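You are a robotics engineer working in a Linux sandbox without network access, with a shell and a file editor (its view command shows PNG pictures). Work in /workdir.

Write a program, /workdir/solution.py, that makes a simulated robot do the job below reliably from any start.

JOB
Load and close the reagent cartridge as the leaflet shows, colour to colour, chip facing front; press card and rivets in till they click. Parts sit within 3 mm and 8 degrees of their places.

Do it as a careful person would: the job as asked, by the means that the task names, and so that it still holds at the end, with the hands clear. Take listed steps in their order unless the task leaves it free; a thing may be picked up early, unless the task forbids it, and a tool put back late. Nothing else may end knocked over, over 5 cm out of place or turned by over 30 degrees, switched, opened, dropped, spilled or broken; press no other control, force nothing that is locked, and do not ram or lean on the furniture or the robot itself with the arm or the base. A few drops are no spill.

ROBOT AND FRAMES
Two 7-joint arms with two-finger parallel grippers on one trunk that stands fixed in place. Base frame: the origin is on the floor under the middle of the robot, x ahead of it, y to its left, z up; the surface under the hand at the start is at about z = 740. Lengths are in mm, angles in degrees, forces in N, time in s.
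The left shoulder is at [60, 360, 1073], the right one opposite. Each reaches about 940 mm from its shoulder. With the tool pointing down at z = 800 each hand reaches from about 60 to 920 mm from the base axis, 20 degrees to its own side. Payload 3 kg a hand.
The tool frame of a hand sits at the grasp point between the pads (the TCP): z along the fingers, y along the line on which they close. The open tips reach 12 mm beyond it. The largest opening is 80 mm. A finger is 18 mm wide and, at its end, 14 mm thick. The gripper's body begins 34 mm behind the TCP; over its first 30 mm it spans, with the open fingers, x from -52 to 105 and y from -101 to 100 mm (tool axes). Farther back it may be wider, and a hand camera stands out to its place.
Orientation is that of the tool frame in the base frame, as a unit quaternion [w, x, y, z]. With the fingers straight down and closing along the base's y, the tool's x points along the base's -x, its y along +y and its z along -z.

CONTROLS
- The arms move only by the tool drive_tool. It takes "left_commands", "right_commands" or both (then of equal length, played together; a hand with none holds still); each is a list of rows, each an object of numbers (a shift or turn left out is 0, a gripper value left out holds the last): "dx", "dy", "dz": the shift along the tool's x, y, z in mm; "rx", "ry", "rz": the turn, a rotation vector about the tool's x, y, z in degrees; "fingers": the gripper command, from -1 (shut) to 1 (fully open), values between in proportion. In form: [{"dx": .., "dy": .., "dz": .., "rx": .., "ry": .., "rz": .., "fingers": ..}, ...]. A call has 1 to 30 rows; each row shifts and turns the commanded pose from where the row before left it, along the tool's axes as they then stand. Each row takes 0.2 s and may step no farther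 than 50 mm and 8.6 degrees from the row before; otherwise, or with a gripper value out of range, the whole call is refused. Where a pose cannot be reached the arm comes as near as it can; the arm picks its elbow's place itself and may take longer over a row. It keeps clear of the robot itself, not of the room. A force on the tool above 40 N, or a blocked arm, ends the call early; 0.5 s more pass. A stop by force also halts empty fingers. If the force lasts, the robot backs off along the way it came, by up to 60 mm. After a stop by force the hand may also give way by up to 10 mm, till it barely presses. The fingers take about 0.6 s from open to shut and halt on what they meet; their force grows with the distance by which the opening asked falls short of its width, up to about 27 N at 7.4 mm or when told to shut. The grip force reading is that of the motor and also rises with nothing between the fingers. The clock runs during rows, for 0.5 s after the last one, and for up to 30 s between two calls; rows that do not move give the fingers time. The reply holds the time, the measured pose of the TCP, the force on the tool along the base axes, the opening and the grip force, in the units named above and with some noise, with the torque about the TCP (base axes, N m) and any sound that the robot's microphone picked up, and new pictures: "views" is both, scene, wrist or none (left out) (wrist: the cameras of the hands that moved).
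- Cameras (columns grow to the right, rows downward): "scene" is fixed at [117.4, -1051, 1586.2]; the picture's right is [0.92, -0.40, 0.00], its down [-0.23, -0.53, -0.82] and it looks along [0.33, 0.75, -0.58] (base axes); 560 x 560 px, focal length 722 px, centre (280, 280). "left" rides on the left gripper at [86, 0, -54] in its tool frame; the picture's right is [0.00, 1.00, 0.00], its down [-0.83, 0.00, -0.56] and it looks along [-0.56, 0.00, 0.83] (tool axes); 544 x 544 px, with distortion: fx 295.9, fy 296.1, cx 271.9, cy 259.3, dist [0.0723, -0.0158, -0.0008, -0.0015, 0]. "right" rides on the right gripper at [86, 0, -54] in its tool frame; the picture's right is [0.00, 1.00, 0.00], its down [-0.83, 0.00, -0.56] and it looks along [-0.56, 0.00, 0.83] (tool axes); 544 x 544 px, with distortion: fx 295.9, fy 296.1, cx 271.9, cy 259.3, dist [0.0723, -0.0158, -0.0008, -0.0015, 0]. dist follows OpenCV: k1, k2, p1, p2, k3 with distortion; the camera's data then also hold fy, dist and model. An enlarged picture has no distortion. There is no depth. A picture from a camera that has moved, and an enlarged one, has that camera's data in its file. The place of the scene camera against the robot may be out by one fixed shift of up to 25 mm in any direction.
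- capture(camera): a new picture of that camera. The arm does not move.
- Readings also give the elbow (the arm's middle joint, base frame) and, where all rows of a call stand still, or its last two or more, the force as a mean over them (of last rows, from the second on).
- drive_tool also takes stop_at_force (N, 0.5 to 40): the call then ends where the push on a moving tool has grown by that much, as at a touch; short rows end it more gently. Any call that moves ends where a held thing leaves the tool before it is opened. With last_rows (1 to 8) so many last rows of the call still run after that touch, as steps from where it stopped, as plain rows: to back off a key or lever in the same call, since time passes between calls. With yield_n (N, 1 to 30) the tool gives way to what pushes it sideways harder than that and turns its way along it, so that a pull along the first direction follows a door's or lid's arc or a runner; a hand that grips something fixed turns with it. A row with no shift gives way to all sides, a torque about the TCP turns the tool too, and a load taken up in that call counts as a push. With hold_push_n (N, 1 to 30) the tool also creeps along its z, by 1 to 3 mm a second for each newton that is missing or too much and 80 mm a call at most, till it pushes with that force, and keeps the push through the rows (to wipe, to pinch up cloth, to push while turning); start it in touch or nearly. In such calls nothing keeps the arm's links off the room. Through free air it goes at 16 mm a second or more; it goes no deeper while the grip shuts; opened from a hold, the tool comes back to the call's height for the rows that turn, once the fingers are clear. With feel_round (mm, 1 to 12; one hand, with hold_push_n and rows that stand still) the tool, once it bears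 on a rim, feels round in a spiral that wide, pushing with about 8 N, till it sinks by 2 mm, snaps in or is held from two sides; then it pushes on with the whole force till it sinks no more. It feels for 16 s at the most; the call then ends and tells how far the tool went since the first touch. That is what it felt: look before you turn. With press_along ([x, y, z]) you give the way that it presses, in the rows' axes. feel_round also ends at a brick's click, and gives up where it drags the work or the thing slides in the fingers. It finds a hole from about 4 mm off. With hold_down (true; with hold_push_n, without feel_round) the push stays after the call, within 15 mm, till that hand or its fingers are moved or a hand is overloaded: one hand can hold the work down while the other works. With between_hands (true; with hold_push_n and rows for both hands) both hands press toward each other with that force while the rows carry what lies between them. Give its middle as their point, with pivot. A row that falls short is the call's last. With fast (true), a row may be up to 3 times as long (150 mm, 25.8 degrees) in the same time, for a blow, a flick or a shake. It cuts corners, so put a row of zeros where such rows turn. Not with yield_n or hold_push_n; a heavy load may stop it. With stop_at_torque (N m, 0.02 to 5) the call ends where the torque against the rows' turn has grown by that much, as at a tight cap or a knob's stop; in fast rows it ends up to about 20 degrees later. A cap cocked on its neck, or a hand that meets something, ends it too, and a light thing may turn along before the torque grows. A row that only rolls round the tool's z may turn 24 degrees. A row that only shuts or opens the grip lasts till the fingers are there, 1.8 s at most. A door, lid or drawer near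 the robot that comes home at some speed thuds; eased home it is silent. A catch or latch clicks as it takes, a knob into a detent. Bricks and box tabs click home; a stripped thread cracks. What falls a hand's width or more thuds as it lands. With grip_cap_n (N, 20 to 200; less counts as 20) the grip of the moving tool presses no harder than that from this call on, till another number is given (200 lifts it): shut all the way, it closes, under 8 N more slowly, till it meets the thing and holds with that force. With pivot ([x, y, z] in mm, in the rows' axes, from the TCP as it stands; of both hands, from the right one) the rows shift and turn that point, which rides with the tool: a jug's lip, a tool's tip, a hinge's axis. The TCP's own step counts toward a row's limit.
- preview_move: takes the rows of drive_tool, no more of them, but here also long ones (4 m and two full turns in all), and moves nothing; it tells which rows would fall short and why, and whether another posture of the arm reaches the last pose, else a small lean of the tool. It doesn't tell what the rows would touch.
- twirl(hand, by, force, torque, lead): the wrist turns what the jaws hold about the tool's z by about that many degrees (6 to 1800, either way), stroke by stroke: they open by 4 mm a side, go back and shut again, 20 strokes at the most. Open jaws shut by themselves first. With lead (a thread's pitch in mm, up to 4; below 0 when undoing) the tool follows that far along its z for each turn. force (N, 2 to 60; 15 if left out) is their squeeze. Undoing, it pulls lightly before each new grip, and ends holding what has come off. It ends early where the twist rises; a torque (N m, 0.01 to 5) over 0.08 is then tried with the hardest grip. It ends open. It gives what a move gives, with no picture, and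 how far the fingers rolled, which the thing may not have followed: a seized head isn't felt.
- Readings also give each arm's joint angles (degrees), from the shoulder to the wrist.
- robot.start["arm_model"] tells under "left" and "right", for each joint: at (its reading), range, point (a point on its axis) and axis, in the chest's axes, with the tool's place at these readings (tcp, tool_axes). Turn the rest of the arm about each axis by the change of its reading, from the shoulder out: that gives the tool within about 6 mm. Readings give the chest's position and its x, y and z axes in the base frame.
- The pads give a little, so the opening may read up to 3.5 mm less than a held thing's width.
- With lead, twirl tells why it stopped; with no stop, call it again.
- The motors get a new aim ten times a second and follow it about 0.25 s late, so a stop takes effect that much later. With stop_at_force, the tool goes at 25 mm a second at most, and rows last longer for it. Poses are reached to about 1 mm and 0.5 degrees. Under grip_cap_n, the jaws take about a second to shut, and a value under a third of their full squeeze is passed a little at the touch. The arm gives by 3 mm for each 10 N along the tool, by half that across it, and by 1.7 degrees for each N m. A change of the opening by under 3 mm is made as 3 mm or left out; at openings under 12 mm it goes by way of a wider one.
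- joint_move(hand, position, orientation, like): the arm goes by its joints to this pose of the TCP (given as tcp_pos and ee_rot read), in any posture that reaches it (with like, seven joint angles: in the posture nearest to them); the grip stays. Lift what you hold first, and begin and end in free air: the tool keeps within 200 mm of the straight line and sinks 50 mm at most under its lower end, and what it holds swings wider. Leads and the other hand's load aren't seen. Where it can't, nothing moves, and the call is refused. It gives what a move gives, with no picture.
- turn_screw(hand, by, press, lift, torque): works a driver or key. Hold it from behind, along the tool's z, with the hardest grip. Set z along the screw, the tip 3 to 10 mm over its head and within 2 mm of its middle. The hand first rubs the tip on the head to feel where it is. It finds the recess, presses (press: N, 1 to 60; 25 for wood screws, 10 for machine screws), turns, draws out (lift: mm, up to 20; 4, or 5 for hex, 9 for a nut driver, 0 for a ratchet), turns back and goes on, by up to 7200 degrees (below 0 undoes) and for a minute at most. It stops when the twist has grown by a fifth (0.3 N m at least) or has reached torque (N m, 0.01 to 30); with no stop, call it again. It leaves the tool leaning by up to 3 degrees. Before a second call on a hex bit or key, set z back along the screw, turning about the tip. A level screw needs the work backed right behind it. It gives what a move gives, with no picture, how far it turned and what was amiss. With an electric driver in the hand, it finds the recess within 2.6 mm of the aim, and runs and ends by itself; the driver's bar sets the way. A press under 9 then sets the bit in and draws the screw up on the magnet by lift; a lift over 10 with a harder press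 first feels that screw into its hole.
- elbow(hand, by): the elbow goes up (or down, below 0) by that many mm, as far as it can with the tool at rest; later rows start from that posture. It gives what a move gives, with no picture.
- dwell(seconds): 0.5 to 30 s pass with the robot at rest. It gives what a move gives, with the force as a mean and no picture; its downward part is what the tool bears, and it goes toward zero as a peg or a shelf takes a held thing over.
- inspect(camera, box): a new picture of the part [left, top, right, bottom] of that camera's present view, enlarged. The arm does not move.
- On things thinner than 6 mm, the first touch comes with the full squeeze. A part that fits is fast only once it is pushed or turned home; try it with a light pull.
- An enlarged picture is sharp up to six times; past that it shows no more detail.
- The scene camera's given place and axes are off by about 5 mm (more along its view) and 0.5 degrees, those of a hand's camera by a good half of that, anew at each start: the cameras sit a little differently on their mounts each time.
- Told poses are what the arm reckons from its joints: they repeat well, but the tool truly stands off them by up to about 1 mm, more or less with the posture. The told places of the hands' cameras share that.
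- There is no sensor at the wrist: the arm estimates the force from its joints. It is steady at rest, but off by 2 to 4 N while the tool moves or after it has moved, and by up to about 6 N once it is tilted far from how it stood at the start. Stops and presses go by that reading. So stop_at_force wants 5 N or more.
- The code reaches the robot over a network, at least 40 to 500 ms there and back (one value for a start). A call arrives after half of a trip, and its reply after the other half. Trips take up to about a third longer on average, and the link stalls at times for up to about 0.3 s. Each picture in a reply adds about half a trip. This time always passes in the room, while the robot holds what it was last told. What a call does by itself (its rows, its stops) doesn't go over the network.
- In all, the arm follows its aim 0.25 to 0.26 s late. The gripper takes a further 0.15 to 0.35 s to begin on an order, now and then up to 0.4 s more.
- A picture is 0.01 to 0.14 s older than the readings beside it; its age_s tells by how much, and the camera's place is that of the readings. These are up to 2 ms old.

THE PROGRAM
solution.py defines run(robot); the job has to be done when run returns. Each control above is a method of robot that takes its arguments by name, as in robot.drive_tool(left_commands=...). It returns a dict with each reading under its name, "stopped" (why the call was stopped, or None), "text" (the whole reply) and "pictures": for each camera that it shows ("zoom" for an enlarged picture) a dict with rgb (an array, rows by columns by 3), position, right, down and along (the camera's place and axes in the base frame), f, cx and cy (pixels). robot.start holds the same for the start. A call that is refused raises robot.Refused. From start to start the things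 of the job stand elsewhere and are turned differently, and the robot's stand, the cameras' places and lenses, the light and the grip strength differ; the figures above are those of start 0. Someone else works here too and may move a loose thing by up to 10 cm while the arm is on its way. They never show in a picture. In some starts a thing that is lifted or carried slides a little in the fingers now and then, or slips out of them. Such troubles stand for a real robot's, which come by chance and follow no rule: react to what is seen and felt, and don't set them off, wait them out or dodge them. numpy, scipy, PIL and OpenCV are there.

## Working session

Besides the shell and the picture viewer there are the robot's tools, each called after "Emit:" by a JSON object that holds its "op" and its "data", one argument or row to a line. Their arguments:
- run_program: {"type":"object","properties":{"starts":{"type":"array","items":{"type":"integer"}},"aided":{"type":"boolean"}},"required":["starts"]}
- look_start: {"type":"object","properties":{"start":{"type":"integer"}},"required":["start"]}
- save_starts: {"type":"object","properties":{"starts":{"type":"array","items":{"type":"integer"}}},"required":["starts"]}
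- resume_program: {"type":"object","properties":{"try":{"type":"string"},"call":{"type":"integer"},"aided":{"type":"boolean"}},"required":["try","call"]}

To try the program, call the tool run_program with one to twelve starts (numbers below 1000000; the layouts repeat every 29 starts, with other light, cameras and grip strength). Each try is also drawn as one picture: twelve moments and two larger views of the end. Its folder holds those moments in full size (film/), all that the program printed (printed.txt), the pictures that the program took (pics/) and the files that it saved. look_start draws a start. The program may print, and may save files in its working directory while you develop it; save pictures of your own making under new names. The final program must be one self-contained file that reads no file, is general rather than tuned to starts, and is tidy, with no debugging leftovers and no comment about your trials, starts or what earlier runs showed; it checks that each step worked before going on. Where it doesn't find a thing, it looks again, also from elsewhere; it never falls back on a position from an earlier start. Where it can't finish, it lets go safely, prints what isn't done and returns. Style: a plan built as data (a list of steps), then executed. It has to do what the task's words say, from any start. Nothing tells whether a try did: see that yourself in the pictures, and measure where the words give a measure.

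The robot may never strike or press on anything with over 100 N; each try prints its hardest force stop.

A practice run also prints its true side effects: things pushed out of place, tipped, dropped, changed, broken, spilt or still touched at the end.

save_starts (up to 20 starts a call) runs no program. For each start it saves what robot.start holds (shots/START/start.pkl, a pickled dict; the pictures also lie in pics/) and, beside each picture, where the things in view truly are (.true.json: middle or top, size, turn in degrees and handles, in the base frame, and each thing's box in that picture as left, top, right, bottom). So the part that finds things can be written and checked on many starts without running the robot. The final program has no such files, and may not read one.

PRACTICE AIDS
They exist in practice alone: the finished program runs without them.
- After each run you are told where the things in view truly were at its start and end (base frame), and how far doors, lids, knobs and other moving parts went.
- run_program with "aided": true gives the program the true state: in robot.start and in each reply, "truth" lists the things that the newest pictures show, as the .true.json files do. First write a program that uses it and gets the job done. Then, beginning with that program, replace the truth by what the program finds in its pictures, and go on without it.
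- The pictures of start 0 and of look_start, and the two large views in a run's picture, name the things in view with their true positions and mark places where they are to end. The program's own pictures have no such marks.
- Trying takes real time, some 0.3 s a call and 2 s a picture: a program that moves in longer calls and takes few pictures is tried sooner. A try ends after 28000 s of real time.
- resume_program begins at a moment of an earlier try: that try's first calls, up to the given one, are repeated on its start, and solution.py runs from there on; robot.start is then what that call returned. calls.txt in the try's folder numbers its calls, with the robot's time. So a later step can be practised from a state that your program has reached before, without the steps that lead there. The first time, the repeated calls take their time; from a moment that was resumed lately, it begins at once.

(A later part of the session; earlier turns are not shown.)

```bash
cd /workdir && cat src/j_plan.py src/k_handle.py src/m_run.py
```

```text
# ---------------------------------------------------------------- choosing grips

HOVER = 65.0         # how far above its grip the hand waits and looks


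@dataclass
class Move:
    """One hand takes a part at the start pose and lets go of it at the goal (poses of the part, base axes)."""
    cost: float
    part: Part
    arm: Arm
    grip: Grip
    start: np.ndarray
    goal: np.ndarray
    seats: bool = False
    drags: bool = False
    held: np.ndarray = None      # the tool's pose in the part's axes, as last measured


def alike(kind, matrix):
    """The poses in which the part looks as it does in this one."""
    first = 0 if kind.symmetry or abs(matrix[2, 2]) > 0.999 else heading(matrix[2, :2])
    return np.array([matrix @ turn("z", first + spin) for spin in range(0, 360, kind.symmetry or 15)])


def grounded(bench, part):
    """The part's pose with the small error of its measured height taken out."""
    local = inv(bench.frame) @ part.pose
    points = moved(local, part.shape.skin)
    height = min(TABLE.clearance(points).min(), MAT.clearance(points).min())
    for holder in [*part.kind.holders, part.seat]:
        if gap(holder, local)[0] < 4:
            height = local[2, 3] - holder[2, 3]
    return raised(part.pose, -height) if -6 < height < 2.5 else part.pose


def least_opening(hold, tools):
    """How far the fingers must open to come straight down round the part."""
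    return hold.width + 5 + 45 * abs(tools[..., 2, 1]).max()


def holds(bench, poses, choices, obstacles):
    """For each choice of (arm, grip) that fits any of the part's poses among the obstacles: the cost with each."""
    tightness = {}
    for hold in dict.fromkeys(hold for _, hold in choices):
        tools = poses @ hold.tool
        level = (tools[:, 2, 2] < -0.25) & (abs(tools[:, 2, 1]) < 0.24)
        tightness[hold] = np.where(level, 3 * abs(tools[:, 2, 1]), np.inf)
        if level.any():
            points, needs = hand_skin(least_opening(hold, tools[level]))
            tightness[hold][level] += crowding(carried(tools[level], points), needs, obstacles)
    found = {}
    for arm in bench.hands:
        own = [hold for other, hold in choices if other is arm]
        costs = np.reshape([tightness[hold] for hold in own], (len(own), len(poses)))
        fits = np.isfinite(costs)
        if fits.any():
            tools = np.array([poses @ hold.tool for hold in own])[fits]
            costs[fits] += bench.effort(arm, np.r_[tools, raised(tools, HOVER)], obstacles).reshape(2, -1).max(0)
            found.update({(arm, hold): row for hold, row in zip(own, costs) if np.isfinite(row).any()})
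    return found


def best_of(found, poses):
    """For each choice, its least cost and the pose that goes with it."""
    return {choice: (costs.min(), poses[costs.argmin()]) for choice, costs in found.items()}


def joined(part, starts, goals, **more):
    """The cheapest move with a choice that fits at both ends, or None."""
    def dislike(arm, hold):
        return hold.penalty + 0.4 * arm.parked + 0.5 * part.mishaps.count((arm, hold)) ** 2

    return cheapest(Move(starts[arm, hold][0] + cost + dislike(arm, hold), part, arm, hold, starts[arm, hold][1], goal, **more)
                    for (arm, hold), (cost, goal) in goals.items() if (arm, hold) in starts)


def cheapest(moves):
    return min(filter(None, moves), key=lambda move: move.cost, default=None)


def free_spots(bench, part):
    """A few points far apart on which the part can be set down with room about it."""
    grid = np.array(list(itertools.product(range(-440, 441, 20), range(-200, 61, 20), [-100.0])))
    points = moved(bench.frame, grid)
    room = np.min([solid.clearance(points) for solid in bench.obstacles(part) if solid.high[2] > bench.frame[2, 3] + 2], 0)
    inward = -MAT.clearance(grid)
    room[abs(inward) < part.shape.radius + 12] = 0
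    points[:, 2] = bench.frame[2, 3] - MAT_THICKNESS * (inward < 0)
    merit, spots = np.minimum(room, 90) + 15 * (inward > 0), []
    while len(spots) < 7 and room.max() > part.shape.radius + 15:
        spots.append(points[np.where(room > part.shape.radius + 15, merit, -1).argmax()])
        room[norm(points - spots[-1], axis=1) < 120] = 0
    return spots


def halts(bench, part):
    """The places where the part can be left on its way: the poses that it may have there, and what that costs."""
    kind = part.kind
    turns = np.array([turn("z", yaw) for yaw in range(0, 360, 20)])
    places = [(pose(spot) @ turns @ resting(part.shape, stance),
               3 + norm(spot - bench.frame[:3, 3]) / 300 + 2 * (stance[2, 2] < -0.1))
              for spot in free_spots(bench, part) for stance in kind.stances]
    empty = [bench.frame @ holder for holder in kind.holders
             if overlap(part.shape, bench.frame @ holder, bench.loose(part)) == 0]
    return places + [(alike(kind, holder), 4) for holder in empty if not kind.stances]


def plan_onward(bench, part, starts, may_seat=True):
    """The best move from those starts: into the seat, or else to a place from which the next grip leads there."""
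    obstacles = bench.obstacles(part)
    poses = alike(part.kind, raised(bench.frame @ part.seat, part.kind.catch))
    moves = [joined(part, starts, best_of(holds(bench, poses, starts, obstacles), poses), seats=True) if may_seat else None]
    if not moves[0] or moves[0].cost > 7:
        plain = [(arm, hold) for arm in bench.hands for hold in part.kind.grips if not hold.penalty]
        seats = best_of(holds(bench, poses, plain, obstacles), poses)
        for poses, cost in halts(bench, part):
            drops = holds(bench, poses, starts, obstacles)
            onward = np.full(len(poses), 15.0)
            if drops and poses[0, 2, 2] > -0.1:
                for choice, costs in holds(bench, poses, seats, obstacles).items():
                    onward = np.minimum(onward, costs + seats[choice][0])
            moves.append(joined(part, starts, best_of({key: row + cost + onward for key, row in drops.items()}, poses)))
    return cheapest(moves)


def starts_for(bench, part, *without):
    """The ways to take the part where it is, were those other parts gone."""
    poses = alike(part.kind, grounded(bench, part))
    choices = list(itertools.product(bench.hands, part.kind.grips))
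    return best_of(holds(bench, poses, choices, bench.obstacles(*without)), poses)


def plan_move(bench, part, may_seat=True):
    starts = starts_for(bench, part)
    return plan_onward(bench, part, starts, may_seat) if starts else None


def plan_room(bench, part):
    """A move that takes away a neighbour for which the fingers cannot get at the part."""
    near = [other for other in bench.parts if other is not part and other.pose is not None and not bench.is_seated(other)]
    near = sorted(near, key=lambda other: norm(other.middle - part.middle))[:5]
    for count in range(len(near) + 1):
        if starts_for(bench, part, *near[:count]):
            return next(filter(None, (plan_move(bench, other, may_seat=False) for other in near[:count][::-1])), None)
    return None


def plan_drag(bench, part):
    """A move that draws a lying part out of a tight place, with the shut fingertips on its top."""
    start, obstacles = alike(part.kind, grounded(bench, part))[0], bench.obstacles(part)
    if start[2, 2] > 0.5:
        return None
    points = moved(start, part.shape.skin)
    top = points[points[:, 2] > points[:, 2].max() - 1].mean(0)
    tips = [Grip(inv(start) @ pose(top + 12 * UP) @ turn("z", yaw) @ FINGERS_DOWN, 0) for yaw in range(0, 360, 20)]
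    ways = np.concatenate([length * circle(16) for length in (16, 32, 50)])
    free = np.isfinite(sum(crowding(points + share * ways[:, None], -1.5, obstacles) for share in (0.3, 0.6, 1)))
    ways = ways[free & (bench.local(top + 1.5 * ways)[:, 1] > -245)]
    if not len(ways):
        return None
    poses = np.array([pose(way) @ start for way in ways])
    onward = np.full(len(poses), 15.0)
    for (_, hold), costs in holds(bench, poses, list(itertools.product(bench.hands, part.kind.grips)), obstacles).items():
        onward = np.minimum(onward, costs + hold.penalty)
    starts = best_of(holds(bench, start[None], list(itertools.product(bench.hands, tips)), obstacles), start[None])
    costs = onward + norm(ways, axis=1) / 30
    goals = {choice: row + costs for choice, row in holds(bench, poses, starts, obstacles).items()}
    return joined(part, starts, best_of(goals, poses), drags=True)


def next_move(bench, parts):
    """A move that brings one of the parts on, the first if it is easy; failing that, one that makes room."""
    moves = []
    for part in parts:
        moves.append(plan_move(bench, part))
        if moves[-1] and moves[-1].cost < 5:
            return moves[-1]
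    makeshifts = (plan(bench, part) for plan in (plan_room, plan_drag) for part in parts)
    move = cheapest(moves) or next(filter(None, makeshifts), None)
    if move is None:
        raise Trouble(f"no grip fits on the {parts[0].name}")
    return move


# ---------------------------------------------------------------- handling the parts

def is_holding(arm, hold):
    return arm.opening == 0 and 0.4 * hold.width < arm.width < hold.width + 4


def open_round(bench, move, tool, most):
    """Open the fingers as wide as there is room for round the part, by that much more than the least at most."""
    openings = least_opening(move.grip, tool) + np.arange(0, most + 1, 3)
    obstacles = bench.obstacles()
    costs = [crowding(carried(tool[None], points), needs, obstacles)[0] for points, needs in map(hand_skin, openings)]
    move.arm.set_opening(openings[np.argmin(costs)])


def pick(bench, move):
    """Take the part, having made sure that it is still there."""
    part, arm, hold = move.part, move.arm, move.grip
    part.pose = move.start
    open_round(bench, move, part.pose @ hold.tool, 9)
    bench.travel(arm, raised(part.pose @ hold.tool, HOVER))
    if spot_check(bench, part, arm, spread([4, 4, 0.6], [1, 1, 5])) > 3.5:
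        raise Trouble(f"the {part.name} has shifted")
    move.start, move.held = part.pose, hold.tool
    tool = part.pose @ hold.tool
    arm.drive(raised(tool, HOVER - 10))
    if arm.feel(tool) > 2.5:
        part.lose()
        raise Trouble(f"the fingers met something on their way to the {part.name}")
    arm.set_opening(0)
    part.lose()
    arm.drive(raised(arm.aim, 30), step=12)
    if not is_holding(arm, hold):
        raise Trouble(f"the fingers are {arm.width:.0f} mm apart where the {part.name} should be between them")


def load_of(move):
    return moved(inv(move.held), move.part.shape.skin)


def measure_grip(move, picture):
    """The tool's pose in the axes of the part that it holds, as the picture shows it; None if it does not."""
    shape, tool = move.part.shape, picture.tool
    expected, pads = tool @ inv(move.held), moved(move.held, (0, 0, 3))

    def fitted(guess, shifts, turns):
        return fit(shape, guess, [picture], spread(shifts, turns, tool[:3, :3]), slack=0.05, pivot=pads)

    best = fitted(expected, [0.8, 0.3, 0.6], [0.6, 1, 0.6])
    shifted = norm(moved(best.pose, pads) - moved(expected, pads)) > 1.6
    if shifted or best.quality < 0.66:
        starts = [tool @ shift(z=slide) @ turn("y", swing) @ inv(move.held)
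                  for slide, swing in itertools.product((0, 6, 12), (0, -14, 14))]
        loose = max((fitted(start, [4, 0.5, 4], [1, 8, 1]) for start in starts), key=lambda result: result.quality)
        best = loose if loose.quality > best.quality + 0.1 * (not shifted) else best
    return inv(best.pose) @ tool if best.quality > 0.45 else None


def measure_seat(bench, move, picture):
    """Where the picture shows the seat; the arm's own reckoning of the cartridge counts as well."""
    part, arm = move.part, move.arm
    others = part.shape.at(picture.tool @ inv(move.held))
    shape, others = (BORES, others) if part.kind is RIVETS else (CARTRIDGE, others + bench.loose())
    result = fit(shape, arm.frame, [picture], spread([2, 2, 0.4], [0.1, 0.1, 0.4]), others, (4, 2, 0.7),
                 slack=0.05, pivot=part.seat[:3, 3])
    return (result.pose if result.found[0] > 0.55 else arm.frame) @ part.seat


def aim(bench, move):
    """Carry the part to above its goal and measure both; tells whether the grip is still as planned."""
    part, arm = move.part, move.arm
    foot = moved(move.goal, part.shape.corners)[:, 2].min()
    tool = raised(move.goal @ move.held, bench.point(0, 0, POST_TOP + 12)[2] - foot if move.seats else 30)
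    if move.seats:
        tool = pose(-36 * tool[:3, 2] * [1, 1, 0]) @ tool
    bench.travel(arm, tool, load_of(move))
    middle, goal = (moved(matrix, part.shape.centre) for matrix in (arm.pose @ inv(move.held), move.goal))
    picture = arm.picture(0.7 * middle + 0.3 * goal, part.shape.radius + 38)
    held = measure_grip(move, picture)
    if held is None:
        return not move.seats
    move.held = held
    if np.any(np.greater(gap(held, move.grip.tool), (2.5, 4))):
        move.grip = Grip(held, move.grip.width)
        return False
    if move.seats:
        poses = alike(part.kind, raised(measure_seat(bench, move, picture), part.kind.catch))
        move.goal = poses[(poses[:, :3, 0] @ move.goal[:3, 0]).argmax()]
    return True


def lower(bench, move):
    """Bring the part down to its goal, feeling for the hole if it meets a rim; tells whether it got there."""
    arm, kind, tool = move.arm, move.part.kind, move.goal @ move.held
    above, deep_enough = raised(tool, arm.aim[2, 3] - tool[2, 3]), tool[2, 3] + (1.8 + kind.catch / 2 if move.seats else 3)
    arm.drive(above, None)
    arm.heard_click = False
    arm.feel(tool, step=2.5)
    for options in ({}, {"feel_round": 3}):
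        if arm.pose[2, 3] > deep_enough and is_holding(arm, move.grip) and (move.seats or not kind.stances):
            arm.press(10, rows=4, **options)
    if arm.pose[2, 3] < deep_enough:
        return True
    arm.rise(above[2, 3])
    return False


def push_in(arm):
    """Push till there is a click, harder if need be."""
    for force in (16, 24, 30):
        if not arm.heard_click:
            arm.press(force)


def let_go(bench, move):
    """Open the fingers, draw them up, and see how the part stands."""
    part, arm = move.part, move.arm
    if move.seats and part.kind is CARDS:
        push_in(arm)
    part.pose, part.clicked = arm.pose @ inv(move.held), arm.heard_click
    open_round(bench, move, arm.pose, 3)
    arm.rise(arm.pose[2, 3] + HOVER)
    if move.seats:
        arm.drive(None)
        part.pose = raised(move.goal, -part.kind.catch * part.clicked)
        spot_check(bench, part, arm, spread([1.5, 1.5, 0.05 if part.clicked else 4], [2] * 3))
    else:
        part.lose()
        search(bench, [part])


def carry_out(bench, move):
    """Make a move. If the part will not go where it should, it is set down elsewhere."""
    bench.move = move
    pick(bench, move)
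    for count in range(6):
        if aim(bench, move) and lower(bench, move):
            return let_go(bench, move)
        other = plan_onward(bench, move.part, {(move.arm, move.grip): (0, move.start)}, may_seat=count < 2)
        if other is None or not is_holding(move.arm, move.grip):
            break
        move.goal, move.seats = other.goal, other.seats
    raise Trouble(f"the {move.part.name} did not go where it should")


def recover(bench):
    """Leave the hand empty and clear after a move went wrong; what it still holds goes back where it was."""
    move, bench.move = bench.move, None
    if move is None:
        return
    part, arm = move.part, move.arm
    part.mishaps.append((arm, move.grip))
    if part.pose is None and move.held is not None and arm.opening == 0:
        if arm.width > 1.5:
            tool = move.start @ move.held
            with suppress(Trouble):
                bench.travel(arm, raised(tool, 40), load_of(move))
            arm.feel(raised(arm.aim, TABLE_HEIGHT - arm.aim[2, 3]), step=3)
            arm.set_opening(arm.width + 7)
        part.trace = arm.pose[:3, 3]
    arm.rise(max(arm.pose[2, 3] + 20, TABLE_HEIGHT + CRUISE_HEIGHT + 20))


def drag(bench, move):
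    """Lay the shut fingertips lightly on the part and draw it along."""
    part, arm = move.part, move.arm
    bench.move, part.pose = move, move.start
    arm.set_opening(0)
    bench.travel(arm, raised(part.pose @ move.grip.tool, 50))
    if spot_check(bench, part, arm, spread([4, 4, 0.6], [1, 1, 5])) > 3.5:
        raise Trouble(f"the {part.name} has shifted")
    arm.feel(raised(part.pose @ move.grip.tool, -2), force=6, step=2.5)
    way = move.goal[:3, 3] - move.start[:3, 3]
    arm.drive(None, None, pose(way) @ arm.aim, step=2.5, hold_push_n=7.0)
    arm.rise(arm.pose[2, 3] + 50)
    part.pose = move.goal
    part.lose()
    search(bench, [part])


def press_home(bench, part):
    """Press on the part's top with shut fingertips till it clicks."""
    tips = Grip(shift(z=part.shape.corners[:, 2].max() + 12) @ FINGERS_DOWN, 0)
    poses = np.array([bench.frame @ part.seat @ turn("z", spin) for spin in range(0, 360, 30)])
    found = best_of(holds(bench, poses, [(arm, tips) for arm in bench.hands], bench.obstacles(part)), poses)
    move = joined(part, found, found)
    if move is None:
        raise Trouble(f"no hand can press on the {part.name}")
    bench.move, arm = move, move.arm
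    arm.set_opening(0)
    bench.travel(arm, raised(move.goal @ tips.tool, 50))
    spot_check(bench, part, arm, spread([2, 2, 2], [3] * 3))
    tool = pose(moved(part.pose, tips.tool[:3, 3]), arm.aim[:3, :3])
    arm.drive(raised(tool, 10))
    arm.heard_click = False
    arm.feel(raised(tool, -2), step=2)
    push_in(arm)
    proud = arm.pose[2, 3] - (move.goal @ tips.tool)[2, 3]
    part.clicked = arm.heard_click or abs(proud) < 1.8
    arm.rise(tool[2, 3] + 50)
    arm.drive(None)
    part.pose = raised(part.pose, proud * (not part.clicked) - bench.misfit(part)[1])
    spot_check(bench, part, arm, spread([1.5, 1.5, 0.05], [2] * 3))


# ---------------------------------------------------------------- the job

def is_done(bench, part):
    return bench.is_seated(part) and (part.clicked or not part.kind.catch)


def awaits_click(bench, part):
    aside, above, turned_by = bench.misfit(part)
    return bool(part.kind.catch) and aside < 6 and above < part.kind.catch + 5 and turned_by < 12


@contextmanager
def attempt(bench):
    """After a mishap, say what it was and leave the hand ready to go on."""
    try:
        yield
    except Trouble as trouble:
        print(f"Trying again: {trouble}.")
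        recover(bench)


def clear_back(bench):
    """Bring forward what lies behind the cartridge, while a hand can still reach over it."""
    for part in bench.parts:
        with attempt(bench):
            if part.pose is not None and abs(bench.local(part.middle)[0]) < 130 and bench.local(part.middle)[1] > 55:
                move = plan_move(bench, part, may_seat=False)
                if move:
                    carry_out(bench, move)


def load(bench, *parts):
    """Bring the parts into their seats, going on from whatever is found after a mishap."""
    for _ in range(6 + 4 * len(parts)):
        with attempt(bench):
            search(bench, parts)
            left = [part for part in parts if part.pose is not None and not is_done(bench, part)]
            if not left:
                break
            unpressed = [part for part in left if awaits_click(bench, part)]
            if unpressed:
                press_home(bench, unpressed[0])
            else:
                move = next_move(bench, left)
                (drag if move.drags else carry_out)(bench, move)
    for part in parts:
        if not is_done(bench, part):
            raise Trouble(f"the {part.name} is {'nowhere to be seen' if part.pose is None else 'not in its seat'}")


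def check(bench, *parts):
    """Look the parts over, and put right those that are not in their seats."""
    inspect_seats(bench, parts)
    load(bench, *parts)


def clear_hands(bench):
    for arm in bench.arms:
        bench.park(arm)


TANK_NAMES = [f"{colour} tank" for colour in BAYS]
VIAL_NAMES = [f"{colour} vial" for colour in WELLS]
RIVET_NAMES = [f"{corner} rivet" for corner in POSTS]
PLAN = [
    ("find the cartridge", set_up, []),
    ("find the parts", survey, []),
    ("clear the space behind the cartridge", clear_back, []),
    ("load the tanks", load, TANK_NAMES),
    ("load the back row of vials", load, VIAL_NAMES[:4]),
    ("load the front row of vials", load, VIAL_NAMES[4:]),
    ("press in the card and load the tube", load, ["chip card", "library tube"]),
    ("check the load", check, [*TANK_NAMES, *VIAL_NAMES, "chip card", "library tube"]),
    ("put on the cover", load, ["cover"]),
    ("press in the rivets", load, RIVET_NAMES),
    ("check the cover and the rivets", check, ["cover", *RIVET_NAMES]),
    ("take the hands away", clear_hands, []),
]


def run(robot):
    parts = {part.name: part for part in make_parts()}
    bench = Bench(robot, list(parts.values()))
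    for number, (title, action, names) in enumerate(PLAN):
        try:
            action(bench, *[parts[name] for name in names])
        except (Trouble, robot.Refused) as trouble:
            print(f"Stopped: {trouble}. Not done: {'; '.join(step[0] for step in PLAN[number:])}.")
            with suppress(Trouble, robot.Refused):
                recover(bench)
                clear_hands(bench)
            return
        print(f"Done: {title}.")
```

```bash
cd /workdir && cat src/e_vision.py src/h_search.py src/i_watch.py
```

```text
# ---------------------------------------------------------------- pictures

def camera_pose(data):
    axes = np.transpose([data["right"], data["down"], data["along"]])
    return pose(data["position"], Rotation.from_matrix(axes).as_matrix())


def sample(image, pixels):
    pixels = pixels.astype("f4")
    return cv2.remap(image, pixels[..., 0], pixels[..., 1], cv2.INTER_LINEAR, borderMode=cv2.BORDER_REPLICATE)


class Picture:
    """A picture without distortion, and where it was taken from."""

    def __init__(self, data, arm=None):
        self.arm, self.told, self.rgb = arm, camera_pose(data), data["rgb"]
        self.f, self.middle = data["f"], np.array([data["cx"], data["cy"]])
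        if np.any(data.get("dist", 0)):
            lens = np.array([[self.f, 0, data["cx"]], [0, data["fy"], data["cy"]], [0, 0, 1]])
            self.rgb = cv2.undistort(self.rgb, lens, np.array(data["dist"]))
        self.size = np.array(self.rgb.shape[1::-1])
        self.tool = self.told @ inv(arm.mount) if arm else None
        self.opening = arm.width if arm else None
        self.fingers = fingers(self.tool, arm.width) if arm else []

    @property
    def camera(self):
        return self.told @ self.arm.correction if self.arm else self.told

    @property
    def eye(self):
        return self.camera[:3, 3]

    def project(self, points):
        """Pixels of points, and how many pixels a millimetre covers there."""
        local = (points - self.eye) @ self.camera[:3, :3]
        scale = self.f / np.maximum(local[..., 2], 1e-3)
        return local[..., :2] * scale[..., None] + self.middle, scale

    def shows(self, points, border=3):
        pixels = self.project(points)[0]
        return ((pixels > border) & (pixels < self.size - 1 - border)).all(-1)

    @cached_property
    def tones(self):
        """The picture with its dark parts spread out."""
        return cv2.GaussianBlur(np.sqrt(self.rgb.astype("f4") + 12) * 16, (0, 0), 0.8)

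    @cached_property
    def grain(self):
        """The change of tone from pixel to pixel where there is no edge."""
        tones = self.tones[::3]
        return 0.25 + float(np.median(norm(tones[:, 2:] - tones[:, :-2], axis=2))) / 2

    def find_edges(self, points, normals, reach):
        """How far each edge lies from its point along the normal (mm), and how clear it is (0 to 1).

        The outline is first shifted as a whole, so that a point does not settle on a neighbouring edge.
        """
        if not len(points):
            return np.zeros((2, 0))
        pixels, scales = self.project(points)
        scale = float(np.median(scales))
        across = normals @ self.camera[:3, :2]
        stretch = norm(across, axis=1) / scales
        across = unit(across)
        stride = max(0.5, scale / 12)
        count = int(np.ceil(max(reach * scale, 2) / stride))
        steps = np.arange(-count - 3, count + 4)
        lines = pixels[:, None] + stride * steps[:, None] * across[:, None]
        along = across[:, None, ::-1] * [1, -1] * max(1, 0.35 * scale)
        before, middle, after = (sample(self.tones, lines + side * along) for side in (-1, 0, 1))
        profile = (before + middle + after) / 3
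        slope = norm(profile[:, 4:] - profile[:, :-4], axis=2) / (4 * stride)
        slant = norm(after - before, axis=2)[:, 2:-2] / (2 * max(1, 0.35 * scale))
        peaks = (slope[:, 1:-1] >= slope[:, 2:]) & (slope[:, 1:-1] > slope[:, :-2])
        sharp = np.maximum(slope - 0.7 * slant - np.percentile(slope, 10, axis=1)[:, None] * (count > 8), 0)[:, 1:-1]
        clear = sharp ** 2 / (sharp ** 2 + (1.5 * self.grain) ** 2)
        merit = peaks * clear * (1 + 0.15 * np.log1p(sharp / self.grain))

        rows = np.arange(len(points))
        blurred = cv2.GaussianBlur(merit.astype("f4"), (0, 1), max(1.0, count / 6), borderType=cv2.BORDER_CONSTANT)
        grid = np.linspace(-count, count, 15)
        shifts = np.array([(x, y) for x in grid for y in grid if x * x + y * y <= count ** 2])
        places = np.rint(across @ shifts.T).astype(int).clip(-count, count)
        votes = blurred[rows[:, None], places + count].sum(0) * (1 - 0.2 * (shifts ** 2).sum(1) / count ** 2)
        window = np.exp(-0.5 * ((steps[3:-3] - places[:, [votes.argmax()]]) / max(2.0, count / 3)) ** 2)
        best = (merit * window).argmax(1)
        left, top, right = (slope[rows, best + side] for side in (0, 1, 2))
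        fine = np.clip(0.5 * (left - right) / np.minimum(left - 2 * top + right, -1e-6), -0.5, 0.5)
        return (best - count + fine) * stride * stretch, (peaks * clear)[rows, best]

    def outline(self, shape, matrix, others):
        """The part of a shape's outline that this picture can show."""
        points, normals, owners = shape.outline(matrix, self.eye)
        seen = self.shows(points)
        seen[seen] = ~hidden(points[seen], self.eye, others + self.fingers)
        return points[seen], normals[seen], owners[seen]


def robust_solve(rows, offsets, weights, tolerances, information, pull):
    """Least squares with a prior, in which stray edges count little."""
    change = np.zeros(rows.shape[1])
    for slack in (6, 3, 1.5, 1, 1):
        misfit = (rows @ change - offsets) / (slack * tolerances)
        weight = weights / (1 + misfit ** 2) ** 2 / (2 * tolerances) ** 2
        change = np.linalg.solve(rows.T @ (weight[:, None] * rows) + information, rows.T @ (weight * offsets) + pull)
    return change


def pose_change(start, end, pivot):
    """The small shift and turn that take the start to the end, about a point that rides with them."""
    turned_by = np.radians(rotation_vector(end[:3, :3] @ start[:3, :3].T))
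    return np.r_[moved(end, pivot) - moved(start, pivot), turned_by]


def spread(shifts, turns, axes=np.eye(3)):
    """The information matrix of a pose that is known to so many mm along and degrees about the axes."""
    both = np.kron(np.eye(2), axes)
    return both @ np.diag(np.r_[shifts, np.radians(turns)] ** -2.0) @ both.T


@dataclass
class Fit:
    """A fitted pose; for each picture, the share of the outline that it can show and the share of that found."""
    pose: np.ndarray
    shown: np.ndarray
    found: np.ndarray
    evidence: float      # outline points that were found, less those that were missed

    @property
    def quality(self):
        return float(self.found @ self.shown / (self.shown.sum() + 0.1))


def fit(shape, guess, pictures, prior, others=(), reaches=(4, 2, 1, 0.6), slack=0.4, pivot=None, anchor=None):
    """Lay a shape on the edges of the pictures. Each picture may be out of place by about slack."""
    pivot = shape.centre if pivot is None else pivot
    anchor = guess if anchor is None else anchor
    current, drifts = guess, np.zeros((len(pictures), 3))
    information = np.eye(6 + drifts.size) / slack ** 2
    information[:6, :6] = prior
    shown, found = np.zeros((2, len(pictures)))
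    for reach in reaches:
        centre, pieces = moved(current, pivot), []
        shown[:] = found[:] = 0
        for index, picture in enumerate(pictures):
            points, normals, _ = picture.outline(shape, shift(*drifts[index]) @ current, list(others))
            if len(points) < 6:
                continue
            offsets, clear = picture.find_edges(points, normals, reach)
            rows = np.zeros((len(points), len(information)))
            rows[:, :3] = rows[:, 6 + 3 * index:9 + 3 * index] = normals
            rows[:, 3:6] = np.cross(points - centre, normals)
            tolerance = np.hypot(0.2 + reach / 8, 0.4 / picture.project(centre)[1])
            pieces.append((rows, offsets, clear, np.full(len(points), tolerance), np.full(len(points), index)))
        if not pieces:
            break
        rows, offsets, clear, tolerances, source = map(np.concatenate, zip(*pieces))
        pull = -information @ np.r_[pose_change(anchor, current, pivot), drifts.ravel()]
        change = robust_solve(rows, offsets, clear, tolerances, information, pull)
        current, drifts = nudged(current, change[:6], centre), drifts + change[6:].reshape(-1, 3)
        agreement = clear * np.exp(-0.5 * ((rows @ change - offsets) / tolerances) ** 2)
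        shown = np.bincount(source, minlength=len(pictures)).astype(float)
        found = np.bincount(source, agreement, len(pictures)) / np.maximum(shown, 1)
    whole = [max(len(shape.outline(current, picture.eye)[0]), 1) for picture in pictures]
    return Fit(current, shown / whole, found, float(shown @ (found - 0.4)))


# ---------------------------------------------------------------- finding the parts

def doubled_slopes(tones):
    """The slopes of a colour picture as complex numbers, squared so that rising and falling edges are alike."""
    across, down = (cv2.Sobel(tones, cv2.CV_32F, *order, scale=1 / 8) for order in ((1, 0), (0, 1)))
    return ((across + 1j * down) ** 2).sum(2)


@cache
def sketch(shape, *sight):
    """A sparse outline of the shape as it looks from about that direction."""
    return shape.outline(np.eye(4), shape.centre + 260 * unit(np.array(sight)), 1.8 * shape.spacing)[:2]


class EdgeMap:
    """A picture laid flat on the bench, in cells of a millimetre: how clear an edge is in each of eight directions."""

    def __init__(self, picture, height):
        self.picture = picture
        rays = np.c_[(np.array([[0, 0], [0, 1], [1, 0], [1, 1]]) * picture.size - picture.middle) / picture.f, np.ones(4)]
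        rays = rays @ picture.camera[:3, :3].T
        rays[:, 2] = np.minimum(rays[:, 2], -0.55 * norm(rays, axis=1))
        level = turn("z", heading(picture.camera[:3, 0]))
        corners = moved(inv(level), picture.eye + rays * (height - picture.eye[2]) / rays[:, 2:])
        self.plane, self.size = level @ pose(corners.min(0)), np.ptp(corners, axis=0)[:2].astype(int)
        self.eye = moved(inv(self.plane), picture.eye)
        x, y = (np.arange(2 * side) / 2 - 0.25 for side in self.size)
        points = moved(self.plane, np.stack(np.meshgrid(x, y, [0.0]), -1)[:, :, 0])
        tones = sample(picture.tones, picture.project(points)[0])
        fine, soft = (doubled_slopes(cv2.GaussianBlur(tones, (0, 0), blur)) for blur in (0.6, 2.5))
        sharp = np.maximum(abs(fine) ** 0.5 - abs(soft) ** 0.5, 0)
        strength = sharp ** 2 / (sharp ** 2 + (0.6 + picture.grain) ** 2)
        self.shown = picture.shows(points)[::2, ::2]
        layers = []
        for direction in np.arange(8) * np.pi / 4:
            layer = (strength * ((1 + np.cos(np.angle(fine) - direction)) / 2) ** 6).astype("f4")
            layer = cv2.blur(cv2.dilate(layer, np.ones((5, 5))), (3, 3))[::2, ::2]
            layers.append(np.pad(np.where(self.shown, layer, 0.25), 1, constant_values=0.25))
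        self.layers = (255 * np.array(layers)).astype("u1")

    def scores(self, layers, shape, attitude, xs, ys):
        """How well the shape's outline meets edges with the shape at each place of a small grid."""
        middle = np.array([xs.mean(), ys.mean(), 0])
        eye = self.eye
        sight = np.rint(7 * unit(eye - middle - moved(attitude, shape.centre)) @ attitude[:3, :3])
        points, normals = sketch(shape, *sight.tolist())
        points, normals = moved(attitude, points) + middle, normals @ attitude[:3, :3].T
        stretch = (eye[2] / (eye[2] - points[:, 2]))[:, None]
        columns, rows = (
            np.rint(eye[axis] + (points[:, [axis]] + places - middle[axis] - eye[axis]) * stretch + 1).astype("i4")
            .clip(0, self.size[axis] + 1) for axis, places in enumerate((xs, ys)))
        layer = np.rint(heading(normals.T) / 22.5).astype("i4") % 8
        rows = (layer[:, None] * layers.shape[1] + rows) * layers.shape[2]
        return layers.ravel().take(rows[:, :, None] + columns[:, None]).sum(0, dtype="i4") / (255 * len(points))

    def search(self, shape, attitudes, step):
        """The places where the shape shows well in one of the attitudes: (score, pose) for each."""
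        layers = np.array([cv2.dilate(layer, np.ones((step - 1, step - 1))) for layer in self.layers])
        xs, ys = (np.arange(0, side, step) for side in self.size)
        scores = np.zeros((len(attitudes), len(ys), len(xs)), "f4")
        for top, left in itertools.product(range(0, len(ys), 40), range(0, len(xs), 40)):
            rows, columns = slice(top, top + 40), slice(left, left + 40)
            if self.shown[::step, ::step][rows, columns].any():
                scores[:, rows, columns] = [self.scores(layers, shape, attitude, xs[columns], ys[rows])
                                            for attitude in attitudes]
        best, which = scores.max(0), scores.argmax(0)
        peaks = np.argwhere((best >= cv2.dilate(best, np.ones((7, 7)))) & (best > 0.36))
        return [(float(best[row, column]), self.plane @ shift(xs[column], ys[row]) @ attitudes[which[row, column]])
                for row, column in peaks]


def resting(shape, attitude):
    """The pose of the shape in that attitude, on the plane z = 0 and with its middle over the origin."""
    middle = moved(attitude, shape.centre)
    return shift(-middle[0], -middle[1], -moved(attitude, shape.corners)[:, 2].min()) @ attitude


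def headings(kind, attitude):
    """The part at rest in that attitude, turned in steps through all headings that look different."""
    span = kind.symmetry if abs(attitude[2, 2]) > 0.9 else 360
    count = max(1, round(span * kind.shape.radius / (110 * kind.step)))
    return [turn("z", span * index / count) @ resting(kind.shape, attitude) for index in range(count)]


def paints(shape, matrix, pictures, others):
    """For each painted solid, its colour just inside its outline; None where no picture shows it."""
    seen = [[] for _ in shape.solids]
    for picture in pictures:
        points, normals, owners = picture.outline(shape, matrix, others)
        for index, colours in enumerate(seen):
            inner = (points - 1.8 * normals)[owners == index]
            if len(inner) > 3:
                colours.append(np.median(sample(picture.rgb, picture.project(inner)[0][None])[0], axis=0))
    return [np.median(colours, axis=0) if colours else None for colours in seen]


def painted_right(shape, colours):
    tests = {"light": lambda colour: colour.mean() > 55 and norm(chroma(colour)) < 0.65,
             "dark": lambda colour: colour.mean() < 85 and np.ptp(colour) < 20,
             "vivid": lambda colour: norm(chroma(colour)) > 0.6}
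    return all(tests[solid.paint](colour) for solid, colour in zip(shape.solids, colours)
               if solid.paint in tests and colour is not None)


def colour_gap(a, b):
    """How unlike two colours are, in units of what light and camera do to one."""
    a, b = (np.log(np.add(colour, 15)) for colour in (a, b))
    return norm([(a[0] - a[1] - b[0] + b[1]) / 0.1, (a[2] - a[1] - b[2] + b[1]) / 0.2, (a.max() - b.max()) / 0.25])


def overlap(shape, matrix, solids):
    """The share of the shape that lies well inside any of the solids."""
    points = moved(matrix, shape.centre + 0.7 * (shape.skin[::3] - shape.centre))
    inside = np.zeros(len(points), bool)
    for solid in solids:
        if norm(solid.centre - points[0]) < solid.radius + 2 * shape.radius:
            normals, offsets = solid.faces
            inside |= (points @ normals.T - offsets).max(1) < 0
    return inside.mean()


def examine(kind, guess, pictures, others, least=0.0):
    """Fit a part near the guess in those pictures that show it; of its look-alike attitudes, the best comes first."""
    shape = kind.shape
    pictures = [picture for picture in pictures if picture.shows(moved(guess, shape.centre), -shape.radius)]
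    first = fit(shape, guess, pictures, spread([5, 5, 4], [4, 4, 8]), others, (3 + kind.step, 3, 1.5, 0.8), slack=0.6)
    if first.quality < least:
        return [first]
    middle = pose(shape.centre)
    fits = [fit(shape, first.pose @ middle @ change @ inv(middle), pictures, spread([3] * 3, [4] * 3), others,
                (3, 1.5, 0.8), slack=0.6) for change in kind.lookalikes]
    return sorted(fits, key=lambda result: -result.evidence)


def guesses(bench, kind, rest, maps):
    """Poses near which the edge maps show a part in that attitude, on something that can bear it; the best first."""
    shape, solids = kind.shape, bench.obstacles()
    attitudes, found = headings(kind, rest), []
    for edges in maps:
        eye, level = edges.picture.eye, edges.plane[2, 3]
        for score, guess in sorted(edges.search(shape, attitudes, kind.step), key=lambda peak: -peak[0])[:20]:
            middle = moved(guess, shape.centre)
            step = bench.floor(middle, solids) - level
            if abs(step) < 10 and painted_right(shape, paints(shape, guess, [edges.picture], [])):
                found.append((score, pose((eye - middle) * step / (eye[2] - middle[2])) @ guess))
    return [guess for _, guess in sorted(found, key=lambda peak: -peak[0])]


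def distinct(shape, sightings):
    """Of sightings that overlap, only the best."""
    chosen = []
    for fits, colours in sorted(sightings, key=lambda sighting: -sighting[0][0].quality):
        if overlap(shape, fits[0].pose, [solid for other, _ in chosen for solid in shape.at(other[0].pose)]) < 0.2:
            chosen.append((fits, colours))
    return chosen


def find_kind(bench, missing, pictures, maps):
    """Things that look like the missing parts, all of one kind: for each, its fits and its colours."""
    kind, known, sightings = missing[0].kind, bench.obstacles(), []
    shape, holes = kind.shape, list(kind.holders)
    holes += [raised(part.seat, height) for part in missing if part.trace is not None for height in (0, 6, 14, 28)]
    for rest in [None, *kind.rests]:
        if sum(fits[0].quality > 0.66 for fits, _ in sightings) >= len(missing):
            break
        tried = []
        for guess in [bench.frame @ hole for hole in holes] if rest is None else guesses(bench, kind, rest, maps):
            others = known + [solid for fits, _ in sightings if fits[0].quality > 0.66 for solid in shape.at(fits[0].pose)]
            if rest is not None and (len(tried) >= 10 + 5 * len(missing) or overlap(shape, guess, others) > 0.3):
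                continue
            if any(np.all(np.less(gap(guess, other), (4, 20))) for other in tried):
                continue
            tried.append(guess)
            fits = examine(kind, guess, pictures, others, least=0.35)
            best = fits[0]
            if best.quality > 0.5 and best.shown.sum() > 0.6 and (best.shown > 0.15).sum() > 1:
                colours = paints(shape, best.pose, pictures, others)
                if painted_right(shape, colours) and overlap(shape, best.pose, bench.loose()) < 0.2:
                    sightings = distinct(shape, sightings + [(fits, colours)])
    return sightings


def find_parts(bench, pictures, levels=(-4,)):
    """Search the pictures for the parts whose place is not known; levels are the heights on which they may lie.

    Gives the parts that were found but might be the other way round.
    """
    maps = [EdgeMap(picture, bench.frame[2, 3] + level) for picture in pictures for level in levels]
    doubtful = []
    for kind in KINDS:
        missing = [part for part in bench.parts if part.kind is kind and part.pose is None]
        sightings = find_kind(bench, missing, pictures, maps) if missing else []
        costs = np.zeros((len(missing), len(sightings)))
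        for (row, part), (column, (fits, colours)) in itertools.product(enumerate(missing), enumerate(sightings)):
            mismatch = 0 if not part.colour else np.inf if colours[1] is None else colour_gap(colours[1], part.colour)
            if mismatch < 7 and fits[0].quality - 0.03 * mismatch > 0.5:
                costs[row, column] = mismatch ** 2 / 4 - 30 * fits[0].quality
        for row, column in zip(*linear_sum_assignment(costs)):
            if costs[row, column] < 0:
                best, *rivals = sightings[column][0]
                missing[row].pose = best.pose
                if rivals and best.evidence - rivals[0].evidence < 25:
                    doubtful.append(missing[row])
    return doubtful


# ---------------------------------------------------------------- keeping track of the parts

SURVEY = np.array([(u, -170) for u in range(-420, 381, 160)] + [(u, 35) for u in range(380, -421, -160)])
LEVELS = (-4, 18, 35, 62)


def scan(bench, places, rolls=(-55, 55), radius=125, distance=270, **more):
    """Pictures of each place (base axes) from different sides."""
    pictures = []
    for index, place in enumerate(places):
        for roll in rolls[::(-1) ** index]:
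            with suppress(Trouble):
                pictures.append(bench.look(place, radius, roll, distance, **more))
    return pictures


def review(bench, pictures):
    """Count those loose parts as lost that the pictures should show and do not."""
    for part in bench.parts:
        if part.pose is not None and not bench.is_seated(part):
            near = [picture for picture in pictures if picture.shows(part.middle)]
            result = fit(part.shape, part.pose, near, spread([3] * 3, [3] * 3), bench.obstacles(part), slack=0.6)
            if result.shown.sum() > 0.8 and result.quality < 0.4:
                part.lose()


def make_sure(bench, part):
    """Tell by a closer look from the side which way round a part is."""
    pictures = scan(bench, [part.middle], (-35, 35), part.shape.radius + 15, 200 + part.shape.radius, slant=42)
    best = examine(part.kind, part.pose, pictures, bench.obstacles(part))[0]
    if best.quality > 0.45:
        part.pose = best.pose


def take_in(bench, pictures, levels):
    for part in find_parts(bench, pictures, levels):
        make_sure(bench, part)


def search(bench, wanted):
    """Look for the lost ones of the wanted parts: where they were last, round about, then everywhere."""
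    traces = np.reshape([bench.local(part.trace)[:2] for part in wanted if part.pose is None and part.trace is not None], (-1, 2))
    around = (traces[:, None] + [(-90, -90), (90, -90), (90, 90), (-90, 90)]).reshape(-1, 2)
    rounds = [(traces, (-55, 55)), (around, (-55, 55)), (SURVEY + (80, 45), (-80, 25)), (SURVEY * (1.3, 1.2), (-20, 85))]
    pictures = []
    for places, rolls in rounds:
        if len(places) and any(part.pose is None for part in wanted):
            fresh = scan(bench, [bench.point(u, np.clip(v, -260, 110), 15) for u, v in places], rolls)
            pictures = pictures[-10:] + fresh
            review(bench, fresh)
            take_in(bench, pictures, LEVELS)


def survey(bench):
    """Look over the whole bench."""
    pictures = scan(bench, [bench.point(u, v, 15) for u, v in SURVEY])
    leaflet = find_leaflet(bench, bench.album + pictures)
    if leaflet is not None:
        bench.leaflet = leaflet
    take_in(bench, pictures, LEVELS[:1])
    search(bench, bench.parts)


def spot_check(bench, part, arm, prior):
    """Bring the part's pose up to date by a picture from where the hand is; tells by how much it was out."""
    picture = arm.picture(part.middle, part.shape.radius + 20)
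    result = fit(part.shape, part.pose, [picture], prior, bench.obstacles(part), (5, 3, 1.5, 0.8), slack=0.05)
    if result.shown[0] < 0.2:
        return 0.0
    if result.found[0] < 0.42:
        part.lose()
        raise Trouble(f"the {part.name} does not show where it should be")
    before, part.pose = part.middle, result.pose
    return norm(part.middle - before)


def inspect_seats(bench, parts):
    """Look at the cartridge from three sides and measure it and the parts in it anew."""
    pictures = scan(bench, [bench.point(0, 0, 55)], (-75, 0, 75), 135, 220, arm=bench.hands[0])
    result = fit(CARTRIDGE, bench.frame, pictures, spread([2, 2, 0.5], [0.1, 0.1, 1]), bench.loose(), (2, 1, 0.6))
    if result.quality > 0.5:
        bench.frame = bench.hands[0].frame = result.pose
    for part in parts:
        if part.pose is not None:
            result = fit(part.shape, part.pose, pictures, spread([2, 2, 4], [3] * 3), bench.obstacles(part))
            if result.quality > 0.42:
                part.pose = result.pose
            elif result.shown.sum() > 0.3:
                part.lose()
```

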